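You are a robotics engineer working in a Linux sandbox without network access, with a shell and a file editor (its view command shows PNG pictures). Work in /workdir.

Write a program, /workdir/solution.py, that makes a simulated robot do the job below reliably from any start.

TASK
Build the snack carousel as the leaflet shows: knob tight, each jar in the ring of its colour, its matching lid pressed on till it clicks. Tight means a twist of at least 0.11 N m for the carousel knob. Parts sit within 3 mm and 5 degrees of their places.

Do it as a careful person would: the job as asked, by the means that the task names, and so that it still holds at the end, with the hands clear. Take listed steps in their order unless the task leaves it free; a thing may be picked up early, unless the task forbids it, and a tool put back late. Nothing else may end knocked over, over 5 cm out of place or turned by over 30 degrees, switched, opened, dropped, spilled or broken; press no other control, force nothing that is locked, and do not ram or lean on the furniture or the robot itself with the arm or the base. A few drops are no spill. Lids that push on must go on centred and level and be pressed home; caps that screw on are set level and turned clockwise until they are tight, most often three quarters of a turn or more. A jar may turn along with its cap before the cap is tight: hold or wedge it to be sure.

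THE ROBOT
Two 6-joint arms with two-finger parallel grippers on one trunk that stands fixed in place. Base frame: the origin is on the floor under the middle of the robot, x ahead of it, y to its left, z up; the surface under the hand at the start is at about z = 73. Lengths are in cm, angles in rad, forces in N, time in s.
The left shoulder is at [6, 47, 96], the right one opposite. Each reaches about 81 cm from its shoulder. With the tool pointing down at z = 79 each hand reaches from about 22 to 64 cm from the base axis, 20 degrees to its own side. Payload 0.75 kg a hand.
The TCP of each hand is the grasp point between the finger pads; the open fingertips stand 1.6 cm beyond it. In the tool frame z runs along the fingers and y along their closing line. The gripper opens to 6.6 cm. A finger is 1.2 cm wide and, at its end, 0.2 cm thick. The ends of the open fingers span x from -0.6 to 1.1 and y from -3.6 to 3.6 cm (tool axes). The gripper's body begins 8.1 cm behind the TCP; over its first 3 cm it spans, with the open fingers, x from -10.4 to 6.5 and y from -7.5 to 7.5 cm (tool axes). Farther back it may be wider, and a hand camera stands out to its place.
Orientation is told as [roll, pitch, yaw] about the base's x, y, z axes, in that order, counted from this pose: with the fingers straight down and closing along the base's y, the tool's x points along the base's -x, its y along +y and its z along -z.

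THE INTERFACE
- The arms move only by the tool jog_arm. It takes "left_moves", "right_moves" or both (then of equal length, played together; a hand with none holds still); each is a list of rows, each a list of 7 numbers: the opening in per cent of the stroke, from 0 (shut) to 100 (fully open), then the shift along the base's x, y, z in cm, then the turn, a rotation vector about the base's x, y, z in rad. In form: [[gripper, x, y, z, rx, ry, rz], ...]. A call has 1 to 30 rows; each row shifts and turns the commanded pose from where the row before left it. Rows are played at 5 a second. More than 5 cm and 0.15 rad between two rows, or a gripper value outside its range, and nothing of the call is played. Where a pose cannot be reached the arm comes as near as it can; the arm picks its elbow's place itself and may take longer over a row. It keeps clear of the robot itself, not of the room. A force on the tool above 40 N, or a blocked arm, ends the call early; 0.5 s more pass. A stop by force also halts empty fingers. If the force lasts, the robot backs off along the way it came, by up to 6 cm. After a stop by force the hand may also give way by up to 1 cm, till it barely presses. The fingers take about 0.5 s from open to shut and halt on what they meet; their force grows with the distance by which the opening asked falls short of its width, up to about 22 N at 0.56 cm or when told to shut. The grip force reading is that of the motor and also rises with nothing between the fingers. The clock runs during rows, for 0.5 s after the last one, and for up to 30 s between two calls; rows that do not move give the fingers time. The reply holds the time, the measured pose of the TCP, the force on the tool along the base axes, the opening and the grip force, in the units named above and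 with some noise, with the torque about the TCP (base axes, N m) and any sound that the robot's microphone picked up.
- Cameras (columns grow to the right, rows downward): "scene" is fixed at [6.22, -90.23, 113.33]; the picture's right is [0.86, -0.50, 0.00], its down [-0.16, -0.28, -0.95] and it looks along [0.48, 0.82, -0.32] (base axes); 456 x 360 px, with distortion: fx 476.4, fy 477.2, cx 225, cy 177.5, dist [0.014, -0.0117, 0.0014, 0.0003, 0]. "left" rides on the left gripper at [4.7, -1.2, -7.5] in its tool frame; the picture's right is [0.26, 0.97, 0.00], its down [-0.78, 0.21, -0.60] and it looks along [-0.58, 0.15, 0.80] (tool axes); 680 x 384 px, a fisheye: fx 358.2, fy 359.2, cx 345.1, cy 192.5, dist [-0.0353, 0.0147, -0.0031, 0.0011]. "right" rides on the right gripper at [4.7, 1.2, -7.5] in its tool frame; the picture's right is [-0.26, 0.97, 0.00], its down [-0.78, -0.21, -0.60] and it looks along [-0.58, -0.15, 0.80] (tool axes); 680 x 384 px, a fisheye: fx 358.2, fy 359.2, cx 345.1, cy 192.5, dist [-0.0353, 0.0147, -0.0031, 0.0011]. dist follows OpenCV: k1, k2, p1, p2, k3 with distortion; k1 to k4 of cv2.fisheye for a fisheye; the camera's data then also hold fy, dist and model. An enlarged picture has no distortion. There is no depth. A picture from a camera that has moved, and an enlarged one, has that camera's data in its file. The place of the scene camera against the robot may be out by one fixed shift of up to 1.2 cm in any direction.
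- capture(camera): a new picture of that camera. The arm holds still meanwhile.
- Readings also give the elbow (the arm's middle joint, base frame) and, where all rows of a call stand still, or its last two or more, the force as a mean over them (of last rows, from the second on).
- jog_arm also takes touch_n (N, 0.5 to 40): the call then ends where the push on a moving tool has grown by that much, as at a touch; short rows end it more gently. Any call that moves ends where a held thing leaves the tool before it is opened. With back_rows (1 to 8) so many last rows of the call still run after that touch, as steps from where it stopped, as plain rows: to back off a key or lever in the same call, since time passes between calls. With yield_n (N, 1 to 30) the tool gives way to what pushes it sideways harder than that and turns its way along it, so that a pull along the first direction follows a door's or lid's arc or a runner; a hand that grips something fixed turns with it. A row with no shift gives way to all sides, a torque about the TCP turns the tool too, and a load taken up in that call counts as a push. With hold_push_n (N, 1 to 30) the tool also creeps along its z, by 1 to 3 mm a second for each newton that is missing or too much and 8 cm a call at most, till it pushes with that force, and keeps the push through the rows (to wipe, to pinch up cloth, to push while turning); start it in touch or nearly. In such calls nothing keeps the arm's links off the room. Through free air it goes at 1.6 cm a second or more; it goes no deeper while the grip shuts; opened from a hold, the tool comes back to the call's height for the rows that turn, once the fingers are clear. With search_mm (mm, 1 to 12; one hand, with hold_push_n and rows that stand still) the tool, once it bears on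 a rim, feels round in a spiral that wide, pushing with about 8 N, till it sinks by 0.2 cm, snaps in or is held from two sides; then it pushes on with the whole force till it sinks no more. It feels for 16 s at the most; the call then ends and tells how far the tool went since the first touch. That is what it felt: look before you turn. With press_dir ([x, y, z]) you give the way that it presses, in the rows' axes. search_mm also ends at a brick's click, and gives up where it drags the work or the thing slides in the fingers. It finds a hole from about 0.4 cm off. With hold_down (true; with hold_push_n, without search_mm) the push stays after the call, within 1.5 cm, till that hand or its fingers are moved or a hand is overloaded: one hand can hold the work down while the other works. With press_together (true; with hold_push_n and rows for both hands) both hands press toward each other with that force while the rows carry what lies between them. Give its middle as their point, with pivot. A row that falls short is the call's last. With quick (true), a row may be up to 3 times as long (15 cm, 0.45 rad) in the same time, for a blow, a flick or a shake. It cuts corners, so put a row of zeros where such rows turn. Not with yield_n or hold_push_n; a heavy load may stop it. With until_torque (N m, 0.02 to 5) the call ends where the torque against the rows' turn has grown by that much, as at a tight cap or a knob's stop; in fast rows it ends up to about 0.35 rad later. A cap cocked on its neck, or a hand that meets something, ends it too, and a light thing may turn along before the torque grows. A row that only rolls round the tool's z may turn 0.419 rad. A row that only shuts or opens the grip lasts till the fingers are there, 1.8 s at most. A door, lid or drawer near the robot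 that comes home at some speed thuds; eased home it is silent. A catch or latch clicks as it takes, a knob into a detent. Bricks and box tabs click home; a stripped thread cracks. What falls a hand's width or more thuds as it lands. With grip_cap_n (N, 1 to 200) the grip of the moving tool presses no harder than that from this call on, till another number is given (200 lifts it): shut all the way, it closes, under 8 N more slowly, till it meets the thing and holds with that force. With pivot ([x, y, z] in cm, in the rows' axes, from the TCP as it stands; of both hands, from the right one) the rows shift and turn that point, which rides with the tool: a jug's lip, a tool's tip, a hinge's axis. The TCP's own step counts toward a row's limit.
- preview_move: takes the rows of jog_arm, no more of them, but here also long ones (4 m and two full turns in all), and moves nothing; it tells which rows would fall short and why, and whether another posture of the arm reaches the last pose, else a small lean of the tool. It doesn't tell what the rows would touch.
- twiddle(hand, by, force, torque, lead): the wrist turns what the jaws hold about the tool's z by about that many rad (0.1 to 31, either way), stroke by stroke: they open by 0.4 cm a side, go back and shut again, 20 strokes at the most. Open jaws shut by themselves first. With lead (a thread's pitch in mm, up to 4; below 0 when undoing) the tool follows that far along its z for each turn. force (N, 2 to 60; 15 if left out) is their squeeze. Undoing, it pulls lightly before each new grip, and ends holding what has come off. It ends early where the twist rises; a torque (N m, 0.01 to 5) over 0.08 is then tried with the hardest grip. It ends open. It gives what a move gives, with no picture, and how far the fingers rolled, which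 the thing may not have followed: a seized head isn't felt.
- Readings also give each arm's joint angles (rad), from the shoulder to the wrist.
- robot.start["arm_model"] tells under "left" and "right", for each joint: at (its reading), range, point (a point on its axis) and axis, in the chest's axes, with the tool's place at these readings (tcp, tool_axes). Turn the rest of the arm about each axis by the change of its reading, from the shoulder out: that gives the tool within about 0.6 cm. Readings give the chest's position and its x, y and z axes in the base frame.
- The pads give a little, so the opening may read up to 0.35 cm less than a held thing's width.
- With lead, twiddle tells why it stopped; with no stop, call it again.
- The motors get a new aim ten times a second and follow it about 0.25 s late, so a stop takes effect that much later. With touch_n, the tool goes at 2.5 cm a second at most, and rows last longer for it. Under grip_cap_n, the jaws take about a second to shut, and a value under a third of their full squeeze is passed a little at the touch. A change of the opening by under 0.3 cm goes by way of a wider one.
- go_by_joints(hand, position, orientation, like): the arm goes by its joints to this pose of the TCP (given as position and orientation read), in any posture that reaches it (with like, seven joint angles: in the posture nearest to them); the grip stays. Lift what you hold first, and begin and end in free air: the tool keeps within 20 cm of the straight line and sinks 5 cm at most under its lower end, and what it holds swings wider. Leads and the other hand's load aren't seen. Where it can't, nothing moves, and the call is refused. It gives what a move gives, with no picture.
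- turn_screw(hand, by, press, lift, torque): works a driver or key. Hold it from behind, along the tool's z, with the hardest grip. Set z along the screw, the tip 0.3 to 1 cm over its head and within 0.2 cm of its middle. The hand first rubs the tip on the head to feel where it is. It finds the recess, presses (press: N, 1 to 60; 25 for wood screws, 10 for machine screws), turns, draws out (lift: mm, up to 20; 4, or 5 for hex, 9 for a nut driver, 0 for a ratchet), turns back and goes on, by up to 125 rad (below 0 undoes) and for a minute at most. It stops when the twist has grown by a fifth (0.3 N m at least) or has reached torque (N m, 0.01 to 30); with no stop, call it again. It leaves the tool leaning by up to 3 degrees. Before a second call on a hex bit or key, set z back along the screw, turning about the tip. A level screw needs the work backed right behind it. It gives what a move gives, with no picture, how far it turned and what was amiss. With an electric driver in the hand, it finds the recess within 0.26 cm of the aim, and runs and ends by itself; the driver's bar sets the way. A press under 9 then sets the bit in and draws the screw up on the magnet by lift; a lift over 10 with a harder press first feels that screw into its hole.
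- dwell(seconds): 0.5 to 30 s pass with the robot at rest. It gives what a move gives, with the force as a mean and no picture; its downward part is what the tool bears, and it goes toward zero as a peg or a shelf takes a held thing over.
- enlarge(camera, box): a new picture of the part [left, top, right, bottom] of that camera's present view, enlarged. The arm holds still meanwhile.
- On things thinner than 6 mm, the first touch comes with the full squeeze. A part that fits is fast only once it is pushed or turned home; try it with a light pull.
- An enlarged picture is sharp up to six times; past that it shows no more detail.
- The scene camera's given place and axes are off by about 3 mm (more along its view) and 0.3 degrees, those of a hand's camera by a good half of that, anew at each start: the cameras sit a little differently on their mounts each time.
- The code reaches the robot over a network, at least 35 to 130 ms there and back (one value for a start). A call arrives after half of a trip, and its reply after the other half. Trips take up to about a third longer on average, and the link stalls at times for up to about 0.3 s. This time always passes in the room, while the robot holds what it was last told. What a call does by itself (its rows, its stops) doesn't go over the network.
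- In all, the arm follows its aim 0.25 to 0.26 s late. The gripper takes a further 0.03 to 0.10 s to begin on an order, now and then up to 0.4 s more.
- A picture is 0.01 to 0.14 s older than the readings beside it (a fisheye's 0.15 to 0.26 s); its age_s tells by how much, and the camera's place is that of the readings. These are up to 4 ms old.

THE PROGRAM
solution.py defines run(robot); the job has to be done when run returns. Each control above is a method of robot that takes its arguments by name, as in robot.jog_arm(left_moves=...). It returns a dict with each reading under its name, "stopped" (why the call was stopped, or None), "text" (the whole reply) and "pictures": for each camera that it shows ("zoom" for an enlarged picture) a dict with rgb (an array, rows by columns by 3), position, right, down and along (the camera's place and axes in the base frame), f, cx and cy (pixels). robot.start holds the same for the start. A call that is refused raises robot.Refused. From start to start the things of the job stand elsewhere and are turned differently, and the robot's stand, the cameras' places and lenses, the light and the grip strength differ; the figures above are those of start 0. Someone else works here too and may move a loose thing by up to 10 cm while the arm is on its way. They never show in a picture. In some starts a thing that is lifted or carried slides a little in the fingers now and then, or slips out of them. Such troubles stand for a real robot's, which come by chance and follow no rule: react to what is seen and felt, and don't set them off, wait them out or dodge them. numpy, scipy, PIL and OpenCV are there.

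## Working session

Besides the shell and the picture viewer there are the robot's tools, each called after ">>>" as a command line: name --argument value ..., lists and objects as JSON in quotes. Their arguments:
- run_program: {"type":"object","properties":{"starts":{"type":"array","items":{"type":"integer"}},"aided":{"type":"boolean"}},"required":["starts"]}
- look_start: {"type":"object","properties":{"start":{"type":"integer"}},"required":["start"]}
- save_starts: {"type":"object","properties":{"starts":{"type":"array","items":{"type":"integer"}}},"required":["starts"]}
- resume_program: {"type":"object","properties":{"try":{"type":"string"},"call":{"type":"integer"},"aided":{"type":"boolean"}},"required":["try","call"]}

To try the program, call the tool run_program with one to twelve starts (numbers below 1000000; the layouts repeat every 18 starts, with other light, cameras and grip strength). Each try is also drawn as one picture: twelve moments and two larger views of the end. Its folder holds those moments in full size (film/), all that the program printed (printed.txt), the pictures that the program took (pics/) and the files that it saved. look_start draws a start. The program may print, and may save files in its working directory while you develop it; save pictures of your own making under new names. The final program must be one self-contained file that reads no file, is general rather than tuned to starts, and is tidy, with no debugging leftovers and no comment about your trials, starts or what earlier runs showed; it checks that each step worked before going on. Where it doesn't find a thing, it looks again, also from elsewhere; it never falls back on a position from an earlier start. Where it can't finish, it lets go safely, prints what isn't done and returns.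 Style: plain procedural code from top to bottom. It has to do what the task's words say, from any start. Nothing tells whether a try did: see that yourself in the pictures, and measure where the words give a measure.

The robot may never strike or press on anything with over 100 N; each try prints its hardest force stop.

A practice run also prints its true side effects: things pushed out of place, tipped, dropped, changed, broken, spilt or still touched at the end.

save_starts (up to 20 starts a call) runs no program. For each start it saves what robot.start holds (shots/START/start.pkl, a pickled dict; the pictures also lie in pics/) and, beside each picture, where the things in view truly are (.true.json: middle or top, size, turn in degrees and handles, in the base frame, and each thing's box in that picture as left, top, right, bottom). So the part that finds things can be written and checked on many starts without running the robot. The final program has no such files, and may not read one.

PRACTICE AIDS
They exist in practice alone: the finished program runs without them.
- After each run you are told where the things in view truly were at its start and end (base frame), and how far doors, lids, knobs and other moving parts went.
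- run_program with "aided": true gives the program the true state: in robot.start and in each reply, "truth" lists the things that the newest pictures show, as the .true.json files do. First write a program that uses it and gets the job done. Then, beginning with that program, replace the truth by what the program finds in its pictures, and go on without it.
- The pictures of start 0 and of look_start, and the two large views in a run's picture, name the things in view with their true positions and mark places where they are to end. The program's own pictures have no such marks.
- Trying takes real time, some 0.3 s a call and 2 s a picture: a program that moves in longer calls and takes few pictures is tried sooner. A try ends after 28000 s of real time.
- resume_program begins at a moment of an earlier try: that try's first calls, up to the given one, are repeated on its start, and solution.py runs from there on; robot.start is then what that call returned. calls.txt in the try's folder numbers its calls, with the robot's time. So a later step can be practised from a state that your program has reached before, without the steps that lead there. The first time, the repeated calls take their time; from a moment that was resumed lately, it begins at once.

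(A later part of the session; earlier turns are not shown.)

```bash
cd /workdir && cat src/07_skills.py; cat dev/harness.py; cat tools/build.py tools/ed.py tools/rp.py tools/ov.py tools/fake.py
```

```text
# ----------------------------------------------------------- looking round

def lookout(arm, number):
    x, y, z, azimuth, lean = LOOKOUTS[number]
    return leaning([x, y * arm.sign, z], azimuth * DEGREE * arm.sign, lean * DEGREE)


def park(job, arm):
    if norm((where(job, arm) - lookout(arm, PARKED))[:3, 3]) > 6:
        travel(job, arm, lookout(arm, PARKED))


def make_way_for(job, arm):
    for other in job.arms.values():
        if other is not arm:
            park(job, other)


def look_out(job, arm, number):
    make_way_for(job, arm)
    travel(job, arm, lookout(arm, number))
    if arm.grip < 100:
        set_grip(job, arm, STROKE)
    return look(job, arm, job.things.values())


def survey(job):
    """Looks over the table with both hands."""
    left, right = job.arms.values()
    for arm, numbers in ((right, [0, 1, 5, 3, 4, 2]), (left, [2, 0, 3, 1])):
        for number in numbers:
            look_out(job, arm, number)


def view(job, arm, thing, distance=20, used=()):
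    make_way_for(job, arm)
    travel(job, arm, viewpoint(job, arm, thing, distance, used))
    if arm.grip < 100:
        set_grip(job, arm, STROKE)
    return look(job, arm, [thing])


def find(job, thing):
    """Looks for a lost thing: first round where it was, then all over the table."""
    arms = list(job.arms.values())[::-1 if thing.colour else 1]
    used = []
    while thing.known and is_lost(thing) and len(used) < 3:
        view(job, arms[0], thing, 28, used)
        used.append(where(job, arms[0]))
    for arm in arms:
        for number in reversed(range(len(LOOKOUTS))):
            if is_lost(thing):
                look_out(job, arm, number)
    if is_lost(thing):
        raise Setback(f"the {thing.name} is nowhere to be seen")


def note_touch(job):
    """Whatever touches the carousel may shift the base, and rock or turn what rides on it."""
    play = {"base": doubt_of(0.08, 0, 0), "turntable": doubt_of(0.03, 0.02, 0.03, 0.05),
            "column": doubt_of(0.02, 0.005, 0.03), "jar": doubt_of(0.03, 0.003, 0.01)}
    for thing in job.things.values():
        if thing.kind in play and (thing.done or thing.kind == "base"):
            loosen(job, thing.slot, play[thing.kind])


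def see(job, arm, thing, *doubts):
    """Looks at the thing, allowing for one doubt after another, till it is seen."""
    for doubt in doubts:
        loosen(job, thing.slot, doubt)
        seen = look(job, arm, [thing])
        if thing.name in seen:
            return seen
    raise Setback(f"the {thing.name} is not where it should be")


# -------------------------------------------------- taking and setting down

def set_grip(job, arm, width):
    arm.grip = min(100 * width / STROKE, 100)
    for _ in range(3):
        before = arm.opening
        play(job, arm, [arm.aim] * 2)
        if abs(arm.opening - min(width, STROKE)) < 0.15 or abs(arm.opening - before) < 0.05 or arm.squeeze > 12:
            return


def back_off(job, arm):
    glide(job, arm, backed_off(aimed_pose(job, arm)), 0.5)


def take(job, arm, thing, way):
    """Looks closely at the thing, pinches it and lifts it."""
    width, planned = GRIPS[thing.kind][2], where(job, thing)
    make_way_for(job, arm)
    arm.grip = min(100 * (width + 1.4) / STROKE, 100)
    travel(job, arm, backed_off(grip_at(thing, planned, *way)))
    see(job, arm, thing, doubt_of(0.4, 0, 0) if thing.resting else doubt_of(0.4, 0.06, 0.2))
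    costs = grip_costs(job, arm, thing, where(job, thing), 3, 1.4)
    if norm((where(job, thing) - planned)[:3, 2:] * [6, 1]) > 1.5 or costs[LEANS == way[1], AZIMUTHS == way[0]] > 9:
        raise Setback(f"the {thing.name} stands otherwise than planned")
    glide(job, arm, backed_off(grip_at(thing, where(job, thing), *way), 0.45))
    see(job, arm, thing, doubt_of(0.05, 0, 0))
    if norm((where(job, thing) - planned)[:3, 3]) > 1.8:
        raise Setback(f"the {thing.name} has been moved")
    glide(job, arm, grip_at(thing, where(job, thing), *way), 0.25)
    settle(job, arm, grip_at(thing, where(job, thing), *way), 0.13)
    set_grip(job, arm, 0)
    if not -0.5 < arm.opening - width < 0.3:
        set_grip(job, arm, width + 1.4)
        raise Setback(f"the fingers missed the {thing.name}")
    hand_over(job, thing, arm, doubt_of(0.1, 0.02))
    arm.held = thing
    glide(job, arm, raised(2.5) @ aimed_pose(job, arm))


def holding_at(job, arm, pose, azimuth):
    """The tool's pose, from this azimuth, that gives the held thing this place and axis."""
    tool = inv(where(job, arm.held)) @ where(job, arm)
    return unspun(pose) @ spun(azimuth - azimuth_of(tool)) @ tool


def see_in_hand(job, arm):
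    return see(job, arm, arm.held, doubt_of(0.06, 0.025), doubt_of(0.4, 0.12), doubt_of(0.8, 0.4))


def let_go(job, arm, carrier):
    thing, arm.held = arm.held, None
    hand_over(job, thing, carrier, doubt_of(0.15, 0.03, 0.3))
    set_grip(job, arm, GRIPS[thing.kind][2] + 0.8)


def held_back(job, arm):
    """How far the tool has stayed above where it was sent."""
    return (where(job, arm) - aimed_pose(job, arm))[2, 3]


def set_aside(job, arm):
    """Stands the held thing on a free spot of the board."""
    pose, azimuth = free_spot(job, arm, arm.held)
    travel(job, arm, holding_at(job, arm, pose @ raised(3), azimuth))
    loosen(job, arm.held.slot, doubt_of(0.2, 0.05))
    look(job, arm)
    for height in (0.8, 0.4, 0, -0.4):
        glide(job, arm, holding_at(job, arm, pose @ raised(height), azimuth), 0.2, False)
        if held_back(job, arm) > 0.25:
            break
    let_go(job, arm, None)
    back_off(job, arm)


# ---------------------------------------------------------- fitting the parts

def over_seat(job, arm, height, azimuth):
    return holding_at(job, arm, seat_of(job, arm.held)[1] @ raised(height), azimuth)


def misfit(job, thing):
    """How far the thing is beside its seat, how far above it, and how much it is tilted against it."""
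    pose = inv(seat_of(job, thing)[1]) @ where(job, thing)
    return norm(pose[:2, 3]), pose[2, 3], tilt_of(pose)


def bring_over(job, arm, azimuth):
    """Holds the thing just over where it meets its carrier, after a look at both."""
    entry = SEATS[arm.held.kind][1]
    travel(job, arm, over_seat(job, arm, entry + HOVER, azimuth))
    seen = see_in_hand(job, arm)
    glide(job, arm, over_seat(job, arm, entry + 0.8, azimuth))
    seen += see_in_hand(job, arm)
    if arm.held.kind != "turntable" and not any(name == "base" or job.things[name].done for name in seen):
        raise Setback("the carousel is not where it was")
    settle(job, arm, over_seat(job, arm, entry + 0.4, azimuth), 0.08)


def ease_down(job, arm, azimuth, bottom):
    """Lowers the held thing in short steps. Where it catches, it tries again a little to the side."""
    height = SEATS[arm.held.kind][1] + 0.4
    for number in range(9):
        shift = spun(2.4 * number) @ make_pose(0.1 * np.sqrt(number) * AHEAD) @ spun(-2.4 * number)
        if number:
            height += held_back(job, arm) + 0.25
            glide(job, arm, shift @ over_seat(job, arm, height, azimuth), 0.3, False)
        while height > bottom and held_back(job, arm) < 0.4:
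            height = max(height - 0.4, bottom)
            glide(job, arm, shift @ over_seat(job, arm, height, azimuth), 0.2, False)
        if held_back(job, arm) < 0.4:
            break
    note_touch(job)
    see_in_hand(job, arm)
    aside, above, tilt = misfit(job, arm.held)
    if aside > 0.35 or above > bottom + 0.5 or tilt > 0.1:
        raise Setback(f"the {arm.held.name} caught on its way down")


def slide_down(job, arm, azimuth):
    """Threads the held part onto the spindle and guides it down till it rests."""
    top = SPINDLE_SHOULDER - 1 - SEATS[arm.held.kind][0]
    ease_down(job, arm, azimuth, top)
    for height in np.linspace(top, 0.1, int(top / 2) + 2)[1:]:
        glide(job, arm, over_seat(job, arm, height, azimuth), 0.3, False)
        if held_back(job, arm) > 0.6:
            break


def drop_into_ring(job, arm, azimuth):
    ease_down(job, arm, azimuth, 0.0)


def press_on(job, arm, azimuth):
    """Sets the held lid on its jar and presses harder and harder till it clicks."""
    lid, job.heard = arm.held, ""
    ease_down(job, arm, azimuth, 0.15)
    for force in range(6, 37, 3):
        if not clicked(job):
            arm.burden = -force
            play(job, arm, [arm.aim] * 2)
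    while arm.burden < 0:
        arm.burden = min(arm.burden + 12, 0)
        play(job, arm, [arm.aim])
    if not clicked(job):
        raise Setback(f"the {lid.name} did not click")


def clicked(job):
    return "snap" in job.heard or "click" in job.heard


def stroke_azimuths(costs):
    """The longest clockwise run of azimuths from which the hand holds the knob with ease."""
    easy = np.flatnonzero(costs < max(costs.min() + 1.2, 2))
    return AZIMUTHS[max(np.split(easy, np.flatnonzero(np.diff(easy) > 1) + 1), key=len)][::-1]


def start_thread(job, arm, azimuths):
    """Sets the held knob level on the spindle and gives it a first stroke, pressing lightly."""
    height = THREAD_START - SEATS["knob"][0]
    ease_down(job, arm, azimuths[0], height)
    follow(job, arm, readings_for(job, arm, over_seat(job, arm, height - 0.2, azimuths)), 0.8, False)


def tighten(job, arm, knob):
    """Turns the knob clockwise, stroke by stroke, till it twists back at the hand."""
    costs = grip_costs(job, arm, knob, where(job, knob), 0.5, 1.4)[:9]
    lean = np.argmax([len(stroke_azimuths(row)) for row in costs])
    azimuths = stroke_azimuths(costs[lean])
    if len(azimuths) < 3:
        raise Setback("the hand has no room to turn the knob")

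    def tool_at(azimuth, sink=0.0):
        return grip_at(knob, make_pose(where(job, knob)[:3, 3] - sink * UP), azimuth, LEANS[lean])

    make_way_for(job, arm)
    arm.grip = 70
    travel(job, arm, backed_off(tool_at(azimuths[0])))
    twists = [0.12]
    for _ in range(int(9 * 2 * np.pi / np.ptp(azimuths))):
        note_touch(job)
        see(job, arm, knob, doubt_of(0.01, 0, 0.04), doubt_of(0.2, 0.05))
        settle(job, arm, tool_at(azimuths[0]), 0.15)
        set_grip(job, arm, 0)
        if abs(arm.opening - GRIPS["knob"][2]) > 0.4:
            raise Setback("the fingers missed the knob")
        firm, stops = 0, np.arange(azimuths[0], azimuths[-1], -0.35 if misfit(job, knob)[1] < 0.25 else -1.2)
        for first, last in zip(stops, [*stops[1:], azimuths[-1]]):
            follow(job, arm, readings_for(job, arm, tool_at(np.linspace(first, last, 8), 0.08)), 1.2, False)
            firm = firm + 1 if arm.load[5] > np.median(twists) + TIGHT else 0
            twists += [arm.load[5]] * (not firm)
            if firm == 2:
                break
        set_grip(job, arm, 4.6)
        if firm == 2:
            return back_off(job, arm)
        knob.anchor = raised(-PITCH * np.ptp(azimuths) / (2 * np.pi)) @ knob.anchor
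        follow(job, arm, readings_for(job, arm, tool_at(azimuths[::-1])), 1.3)
    raise Setback("the knob does not get tight")


def check_seated(job, arm, thing):
    """Makes sure, by sight, that the thing sits on its seat."""
    carrier, seat = seat_of(job, thing)
    on_carrier = inv(where(job, carrier)) @ seat @ spun(heading((inv(seat) @ where(job, thing))[:3, 0]))
    put(job, thing, carrier, on_carrier, doubt_of(0.12, 0.03, 0.25, 0.08))
    note_touch(job)
    seen, used = look(job, arm, [thing]), []
    while thing.name not in seen or np.any(np.abs(misfit(job, thing)) > [0.3, 0.3, 5 * DEGREE]):
        if len(used) == 2:
            hand_over(job, thing, None, doubt_of(0.4, 0.12))
            raise Setback(f"the {thing.name} does not sit in its place")
        used.append(where(job, arm))
        seen = view(job, arm, thing, 18, used)
    believe(job, lambda state: state[..., thing.slot[:5]], doubt_of(0.05, 0.02, 0.04)[:5])
    thing.done = True


def turn_turntable(job, arm, angle):
    """Draws the turntable round with the tips of the shut fingers."""
    turntable = job.things["turntable"]
    goal = heading(where(job, turntable)[:3, 0]) + angle
    make_way_for(job, arm)
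    for _ in range(6):
        angle = wrap(goal - heading(where(job, turntable)[:3, 0]))
        if abs(angle) < 0.12:
            return
        tools, swept = plan_sweep(job, arm, angle)
        arm.grip = 2
        travel(job, arm, raised(1.5) @ tools[0])
        if not any(job.things[name].done for name in look(job, arm)):
            raise Setback("the carousel is not where it was")
        for height in np.arange(0, -1.3, -0.3):
            glide(job, arm, raised(height) @ tools[0], 0.3, False)
            if held_back(job, arm) > 0.28:
                break
        follow(job, arm, readings_for(job, arm, raised(height) @ tools), 0.7, False)
        turn_record(job, turntable, swept)
        note_touch(job)
        loosen(job, turntable.slot, doubt_of(0, 0.02, 0, 0.1))
        view_carousel(job, arm)
    raise Setback("the turntable does not turn")


def view_carousel(job, arm):
    """Takes a fresh look at the base and what is on it, wherever that has got to."""
    base, turntable = job.things["base"], job.things["turntable"]
    top, used = turntable if turntable.done else base, []
    while top.name not in view(job, arm, top, 26, used):
        if len(used) == 3:
            raise Setback("the carousel is not to be seen")
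        used.append(where(job, arm))
        loosen(job, base.slot, doubt_of(1.5 * (len(used) - 0.8), 0, 0))
        loosen(job, turntable.slot, doubt_of(0, 0, 0, 0.4 * turntable.done))


# ----------------------------------------------------------------- the job

def fit_held(job, arm):
    """Brings the held part to its seat and lets go of it there."""
    thing = arm.held
    costs = seat_costs(job, arm, thing)[lean_number(job, arm)]
    if not np.isfinite(costs.min()):
        raise Setback(f"the {thing.name} lies badly in the fingers")
    azimuths = stroke_azimuths(costs) if thing.kind == "knob" else AZIMUTHS[[costs.argmin()]]
    bring_over(job, arm, azimuths[0])
    if thing.kind == "knob":
        start_thread(job, arm, azimuths)
    else:
        {"jar": drop_into_ring, "lid": press_on}.get(thing.kind, slide_down)(job, arm, azimuths[0])
    let_go(job, arm, seat_of(job, thing)[0])
    back_off(job, arm)


def fetch(job, waiting):
    """Takes up whichever of the waiting parts is the handiest. Gives the arm that holds it."""
    for thing in waiting:
        find(job, thing)
    plan, thing = min(((best_plan(job, thing, waiting), thing) for thing in waiting),
                      key=lambda pair: pair[0].cost + pair[1].setbacks * 0.3)
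    job.at_work = thing
    if not np.isfinite(plan.cost):
        raise Setback(f"no hand can take the {thing.name}")
    if plan.angle:
        turn_turntable(job, plan.arm, plan.angle)
    take(job, plan.arm, thing, plan.way)
    if plan.in_two_goes:
        set_aside(job, plan.arm)
        raise Setback(f"the {thing.name} has to be taken anew")
    return plan.arm


def fit_one(job, waiting):
    knob = job.things["knob"]
    arm = next((arm for arm in job.arms.values() if arm.held), None)
    if waiting != [knob] or knob.carrier is not job.things["base"]:
        arm = arm or fetch(job, waiting)
        fit_held(job, arm)
    if job.at_work is knob:
        arm = arm or job.arms["left"]
        tighten(job, arm, knob)
    check_seated(job, arm, job.at_work)


def fit_all(job, names):
    """Fits these parts, in any order, and tries again after a setback."""
    things = [job.things[name] for name in names]
    while waiting := [thing for thing in things if not thing.done and thing.setbacks < TRIES]:
        job.at_work = job.at_work if job.at_work in waiting else waiting[0]
        try:
            fit_one(job, waiting)
        except Setback as setback:
            print(f"Setback: {setback}.")
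            job.at_work.setbacks += 1


def run(robot):
    job = new_job(robot)
    build(job)


def build(job):
    survey(job)
    for names in STEPS:
        fit_all(job, names)
    for arm in job.arms.values():
        park(job, arm)
import sys,os,pickle,traceback,time; sys.path.insert(0,'/workdir/tools')
from dev import Rec,Record
np.set_printoptions(precision=2,suppress=True,linewidth=200)
def short(n): return n.replace('carousel ','').replace(' snack','').replace('jar lid','lid').replace(' ring','')
def dev_middle(job,t):
    T=where(job,t);h={'knob':3.3,'lid':2.7,'base':14.2,'board':-.9,'bearing':.9,'turntable':3.9}.get(t.kind) or size_of(t)[1];return T[:3,3]+T[:3,2]*h/2
def ncall(job): return job.robot.first+len(job.robot.log)-1
def save_job(job,name):
    r=job.robot;job.robot=None;pickle.dump(job,open(name,'wb'));job.robot=r
def mark(job,name=''):
    save_job(job,f'jobs/at{ncall(job)}.pkl');print(f'## {name} call {ncall(job)}')
def dev_overlay(job,arm,shot,seen=(),sc=1.5):
    pic=new_picture(job,arm,shot);im=cv2.resize(shot['rgb'][:,:,::-1],None,fx=sc,fy=sc,interpolation=cv2.INTER_CUBIC)
    for t in job.things.values():
        if not t.known: continue
        T=seen_pose(pic,t,job.state);X=carry(T,outline(pic,t,T)[0]);X=X[X[:,2]>0]
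        if len(X): X=X[~behind(others_in(job,pic,t),X,0)&~behind_fingers(job,arm,X,0)]
        for u in project(pic,X): cv2.circle(im,tuple(np.clip(np.round((u+.5)*sc-.5),-9,9999).astype(int)),1,(255,0,255) if t.name in seen else (0,0,255) if t.misses else (255,255,0),-1)
    return im
def look(job,arm,wanted=()):
    r=job.robot.capture(camera=arm.name);shot=r['pictures'][arm.name];n=ncall(job)
    save_job(job,f'jobs/pre{n}.pkl');pickle.dump((arm.name,shot,[t.name for t in wanted],r.get('truth')),open(f'jobs/shot{n}.pkl','wb'))
    seen=study(job,arm,shot,wanted);save_job(job,f'jobs/at{n}.pkl')
    print(f'  look {n}',arm.name[0],' '.join(''.join(w[:2] for w in s.split()) for s in seen),'| miss',[t.name for t in job.things.values() if t.misses])
    return seen
def dev_job(robot,resume=None):
    os.makedirs('jobs',exist_ok=True);robot=Rec(robot);robot.first=0
    if resume is None: return new_job(robot)
    job=pickle.load(open(f'/workdir/runs/{resume[0]}/jobs/go{resume[1]}.pkl','rb'));job.robot=robot;robot.first=resume[1];return job
def last(job): return job.robot.log[-1][2]
def tell(job,arm,what=''):
    r=[r for n,k,r in job.robot.log if 'left_position' in r][-1];known=('left','right','chest','time_s','text','pictures','truth')
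    print(f'  {ncall(job)} {what} t={r["time_s"]} lag',step_between(aimed_pose(job,arm),where(job,arm))*[1,1,1,57,57,57],'F',arm.load,'open',arm.opening,r[arm.name+'_gripper_force'],{k:v for k,v in r.items() if not k.startswith(known) and v is not None})
def run(robot):
    job=dev_job(robot,RESUME)
    try: main(job)
    except Exception: traceback.print_exc(file=sys.stdout)
    finally: job.robot.dump()
RESUME=None
def tru(job,*names):
    tr={short(t['name']):t for t in last(job).get('truth',[])};print('    truth',*[f"{n} {tr[n]['centre']} y{tr[n]['yaw']:.0f} t{tr[n]['tilt']}" for n in names if n in tr])

def traced(name,things=()):
    f=globals()[name]
    def g(job,*a,**k):
        arm=next((x for x in a if getattr(x,'kind','')=='arm'),None)
        print(f'> {name} @{ncall(job)}',*[x.name if hasattr(x,'name') else np.round(np.array(x)/DEGREE) if isinstance(x,(tuple,float)) else '' for x in a])
        if name in('fit_one','tighten','fit_held'): save_job(job,f'jobs/go{ncall(job)}.pkl')
        r=f(job,*a,**k)
        if name in('bring_over','ease_down','check_seated','slide_down','press_on'):
            t=job.at_work;tr={short(x['name']):x for x in last(job).get('truth',[])}
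            print(f'< {name} misfit',np.array(misfit(job,t))*[1,1,57.3],'lag %.2f'%held_back(job,arm),job.heard,*(['err',dev_middle(job,t)-dev_middle(job,job.things['base'])-tr[t.name]['centre']+tr['base']['centre'],'tilt',tr[t.name]['tilt']] if t.name in tr and 'base' in tr else []))
        return r
    globals()[name]=g
for _n in 'fit_one take fit_held bring_over ease_down slide_down press_on tighten check_seated turn_turntable set_aside view_carousel'.split(): traced(_n)
def main(job):
    if RESUME is None: return build(job)
    for names in STEPS: fit_all(job,names)
    for arm in job.arms.values(): park(job,arm)
"""build.py [extra files...]: src/0*.py (+ dev extras) -> solution.py ; also tmp/lib.py"""
import sys,glob
src=''.join(open(f).read() for f in sorted(glob.glob('/workdir/src/0*.py'))).rstrip()+'\n'
open('/workdir/tmp/lib.py','w').write(src)
if sys.argv[1:]!=['lib']:
    open('/workdir/solution.py','w').write(src+''.join('\n\n'+open(f).read() for f in sys.argv[1:]))
import re
def sub(f,a,b):
    p='/workdir/'+f;s=open(p).read();assert s.count(a)==1,(f,s.count(a),a[:60]);open(p,'w').write(s.replace(a,b))
def func(f,name,new):
    """replace a top-level function"""
    p='/workdir/'+f;s=open(p).read();m=re.search(r'^def %s\(.*?(?=^def |^# ---|\Z)'%name,s,re.S|re.M);assert m,name
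    open(p,'w').write(s[:m.start()]+(new.strip('\n')+'\n\n\n' if new else '')+s[m.end():])
"""helpers for replaying dev runs"""
from show import *
import glob,os
def rundir(r): return glob.glob('/workdir/runs/'+r+'*')[0]
def looks(r): return sorted(int(os.path.basename(f)[4:-4]) for f in glob.glob(rundir(r)+'/jobs/shot*.pkl'))
def refresh(job):
    for t in job.things.values():
        sh=lib.SHAPES.get(t.kind,[]);t.drums=np.array([d[:6] for d in sh]);t.edges=[d[7] for d in sh];t.paints=[t.colour if d[6]=='own' else d[6] for d in sh]
    return job
def get(r,n,which='pre'):
    job=refresh(pickle.load(open(f'{rundir(r)}/jobs/{which}{n}.pkl','rb')));hand,shot,wanted,tr=pickle.load(open(f'{rundir(r)}/jobs/shot{n}.pkl','rb'))
    return job,job.arms[hand],shot,[job.things[w] for w in wanted],tr
"""ov.py run calls... [-c cols] [-s scale] [-raw]: overlays of looks of a dev run -> tmp/a.png"""
from show import *
import glob
a=sys.argv[1:];opt={'-c':2,'-s':1.0}
for k in opt:
    if k in a: i=a.index(k);opt[k]=float(a[i+1]);del a[i:i+2]
raw='-raw' in a;a=[x for x in a if x!='-raw']
run=glob.glob('/workdir/runs/'+a[0]+'*')[0];ims=[]
for n in a[1:]:
    job=pickle.load(open(f'{run}/jobs/at{n}.pkl','rb'));pre=pickle.load(open(f'{run}/jobs/pre{n}.pkl','rb'));hand,shot,wanted,tr=pickle.load(open(f'{run}/jobs/shot{n}.pkl','rb'))
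    seen=[k for k,t in job.things.items() if t.sightings>pre.things[k].sightings]
    im=cv2.resize(shot['rgb'][:,:,::-1],None,fx=opt['-s'],fy=opt['-s']) if raw else overlay(job,job.arms[hand],shot,seen,opt['-s'])
    im=np.ascontiguousarray(im);cv2.putText(im,n,(4,16),0,.55,(0,255,255),2);ims.append(im)
mont(ims,'/workdir/tmp/a.png',int(opt['-c']),1)
from show import *
def fake_job(s):
    st=pickle.load(open(f'/workdir/shots/{s}/start.pkl','rb'));job=new_job(Record(start=st));TT=true_things(s)
    put(job,job.things['board'],None,make_pose([*TT['board']['centre'][:2],73.9]),doubt_of(0,0))
    for n,t in job.things.items():
        if n=='board': continue
        if n not in TT: print('  no truth',s,n);continue
        c=np.array(TT[n]['centre']);tl=TT[n]['tilt']
        if tl>50: T=make_pose(c,turn(np.pi/2*AHEAD))@raised(-3.5)
        elif tl>3:
            b,o=beyond_board(job,c);T=make_pose(c,turn(tl*DEGREE*np.cross(UP,o)))@raised(-TT[n]['size'][2]/2)
        else: T=make_pose([*c[:2],TT[n]['foot_top_z'][0]])@spun((TT[n]['yaw']-90)*DEGREE)
        put(job,t,None,T,doubt_of(0,0))
    return job
```

```bash
cd /workdir && grep -v "^  look" runs/020_start5/printed.txt | head -80; echo ------; grep -v "^  look" runs/020_start2/printed.txt | head -80; ls runs/020_start5
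```

```text
> fit_one @21 
> take @21 left bearing [140.  25.]
Setback: the bearing is not where it should be.
> fit_one @26 
> take @30 left bearing [150.  25.]
> fit_held @37 left
> bring_over @37 left -50.0
< bring_over misfit [ 0.04 12.98  0.28] lag -0.01  err [-0.07  0.12  0.03] tilt 1
> slide_down @46 left -50.0
> ease_down @46 left -50.0 559.0
< ease_down misfit [0.16 9.9  1.72] lag 0.16  err [-0.1   0.11  0.05] tilt 2
< slide_down misfit [0.21 0.05 0.33] lag -0.05  err [-0.18  0.1  -0.1 ] tilt 1
> check_seated @65 left bearing
< check_seated misfit [ 0.08 -0.04  2.25] lag -0.00  err [-0.06  0.06  0.01] tilt 4
> fit_one @66 
> take @66 left turntable [-70.  25.]
> fit_held @74 left
> bring_over @74 left -50.0
< bring_over misfit [ 0.11 11.74  0.25] lag -0.02  err [-0.01  0.14  0.09] tilt 0
> slide_down @82 left -50.0
> ease_down @82 left -50.0 507.0
< ease_down misfit [0.08 8.79 3.1 ] lag -0.04  err [ 0.02 -0.01  0.04] tilt 5
< slide_down misfit [0.05 0.11 0.39] lag 0.01  err [ 0.01 -0.04  0.06] tilt 1
> check_seated @98 left turntable
< check_seated misfit [0.04 0.05 1.86] lag 0.04  err [-0.03  0.04 -0.01] tilt 2
> fit_one @99 
> take @99 left column [-100.   25.]
> fit_held @106 left
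> bring_over @106 left -50.0
< bring_over misfit [0.15 7.86 0.25] lag -0.01  err [-0.11  0.02  0.12] tilt 1
> slide_down @114 left -50.0
> ease_down @114 left -50.0 284.0
< ease_down misfit [0.1  4.83 0.19] lag -0.13  err [-0.07  0.09  0.09] tilt 1
< slide_down misfit [0.09 0.08 0.15] lag -0.02  err [-0.01  0.08  0.04] tilt 1
> check_seated @128 left column
< check_seated misfit [0.02 0.02 0.23] lag 0.06  err [ 0.    0.01 -0.02] tilt 1
> fit_one @129 
> take @129 left knob [-160.   20.]
> fit_held @137 left
> bring_over @137 left -10.0
< bring_over misfit [0.04 1.84 0.18] lag 0.01  err [-0.23 -0.    0.14] tilt 1
> ease_down @145 left -10.0 43.0
< ease_down misfit [0.21 0.93 0.56] lag 0.18  err [-0.2   0.01  0.23] tilt 0
> tighten @152 left knob
Setback: the left arm does not reach there.
> fit_one @237 
> tighten @237 left knob
> check_seated @294 left knob
< check_seated misfit [0.03 0.05 0.35] lag 0.02  err [0.02 0.04 0.05] tilt 0
> fit_one @295 
> take @295 right green jar [40. 10.]
> fit_held @307 right
> bring_over @307 right 50.0
< bring_over misfit [0.32 1.7  0.63] lag 0.03  err [ 0.09 -0.18  0.07] tilt 1
> ease_down @315 right 50.0 0.0
< ease_down misfit [0.08 0.25 2.37] lag -0.00  err [ 0.12 -0.1   0.05] tilt 1
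> check_seated @322 right green jar
< check_seated misfit [0.04 0.05 0.49] lag 0.02  err [ 0.11 -0.06  0.1 ] tilt 2
> fit_one @323 
> turn_turntable @323 right 109.0
> view_carousel @329 right
> view_carousel @337 right
> take @340 right red jar [20. 15.]
> fit_held @347 right
> bring_over @347 right 50.0
< bring_over misfit [0.05 1.48 0.29] lag -0.00  err [-0.01 -0.3  -0.01] tilt 2
> ease_down @355 right 50.0 0.0
< ease_down misfit [0.08 0.15 2.28] lag 0.12  err [ 0.05 -0.14  0.15] tilt 2
> check_seated @362 right red jar
< check_seated misfit [0.02 0.02 0.27] lag -0.01  err [ 0.04 -0.1   0.05] tilt 2
> fit_one @363 
> take @363 right yellow jar [60. 15.]
> fit_held @371 right
> bring_over @371 right 80.0
< bring_over misfit [0.02 1.28 0.06] lag -0.02  err [ 0.16 -0.22  0.08] tilt 2
> ease_down @378 right 80.0 0.0
< ease_down misfit [0.14 0.14 0.48] lag 0.12  err [0.04 0.02 0.12] tilt 2
> check_seated @385 right yellow jar
< check_seated misfit [0.05 0.06 0.4 ] lag -0.03  err [ 0.08 -0.    0.14] tilt 2
> fit_one @386 
------
> fit_one @21 
Setback: no hand can take the bearing.
> fit_one @21 
Setback: no hand can take the bearing.
> fit_one @21 
Setback: no hand can take the bearing.
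> fit_one @21 
Setback: no hand can take the bearing.
> fit_one @21 
Setback: no hand can take the bearing.
> fit_one @21 
Setback: no hand can take the bearing.
> fit_one @21 
Setback: no hand can take the bearing.
> fit_one @21 
> take @21 left turntable [30. 25.]
> fit_held @28 left
> bring_over @28 left -30.0
Setback: the turntable slipped out of the fingers.
> fit_one @29 
> take @32 left turntable [30. 25.]
> fit_held @39 left
> bring_over @39 left -30.0
< bring_over misfit [ 0.09 11.95  0.27] lag 0.01  err [-0.06  0.24  0.2 ] tilt 0
> slide_down @47 left -30.0
> ease_down @47 left -30.0 507.0
< ease_down misfit [0.1  8.85 2.3 ] lag 0.01  err [-0.03  0.15  0.1 ] tilt 3
< slide_down misfit [ 0.09 -0.09  0.12] lag -0.19  err [0.04 0.18 0.06] tilt 1
> check_seated @63 left turntable
Setback: the turntable does not sit in its place.
> fit_one @69 
> take @69 left turntable [-20.  25.]
> fit_held @77 left
> bring_over @77 left -30.0
< bring_over misfit [ 0.04 11.72  0.09] lag 0.02  err [-0.13  0.1   0.17] tilt 1
> slide_down @82 left -30.0
> ease_down @82 left -30.0 507.0
< ease_down misfit [0.1  8.82 0.44] lag -0.04  err [-0.1  -0.03  0.17] tilt 1
< slide_down misfit [0.09 0.1  0.09] lag -0.00  err [-0.07 -0.05  0.15] tilt 0
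> check_seated @102 left turntable
Setback: the turntable does not sit in its place.
> fit_one @108 
> take @108 left turntable [-20.  25.]
> fit_held @116 left
> bring_over @116 left -30.0
< bring_over misfit [ 0.06 11.79  0.29] lag 0.00  err [-0.13  0.09  0.14] tilt 1
> slide_down @121 left -30.0
> ease_down @121 left -30.0 507.0
< ease_down misfit [0.18 8.72 0.34] lag -0.13  err [-0.16  0.15  0.17] tilt 1
< slide_down misfit [0.16 0.03 0.24] lag -0.07  err [-0.16  0.14  0.18] tilt 1
> check_seated @137 left turntable
Setback: the turntable does not sit in its place.
> fit_one @143 
> take @143 left turntable [-20.  25.]
> fit_held @152 left
> bring_over @152 left -30.0
< bring_over misfit [ 0.03 11.89  0.28] lag 0.04  err [-0.08  0.08  0.14] tilt 1
> slide_down @156 left -30.0
> ease_down @156 left -30.0 507.0
< ease_down misfit [0.07 9.11 3.75] lag 0.26  err [0.   0.12 0.15] tilt 4
< slide_down misfit [0.03 0.07 0.19] lag -0.03  err [0.01 0.07 0.12] tilt 1
> check_seated @190 left turntable
Setback: the turntable does not sit in its place.
> fit_one @196 
> take @196 left turntable [-20.  25.]
> fit_held @206 left
> bring_over @206 left -30.0
< bring_over misfit [ 0.06 11.53  0.21] lag -0.01  err [-0.13  0.15  0.18] tilt 0
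> slide_down @214 left -30.0
> ease_down @214 left -30.0 507.0
< ease_down misfit [0.05 8.92 2.87] lag 0.11  err [-0.07  0.06  0.16] tilt 5
< slide_down misfit [0.01 0.17 0.21] lag 0.07  err [-0.    0.    0.12] tilt 1
> check_seated @233 left turntable
Setback: the turntable does not sit in its place.
> fit_one @239 
> take @239 left turntable [-20.  25.]
> fit_held @247 left
> bring_over @247 left -30.0
< bring_over misfit [ 0.07 11.94  0.09] lag 0.01  err [-0.03  0.06  0.19] tilt 0
> slide_down @255 left -30.0
calls.txt
film
film.png
jobs
log.pkl
pics
printed.txt
solution.py
```

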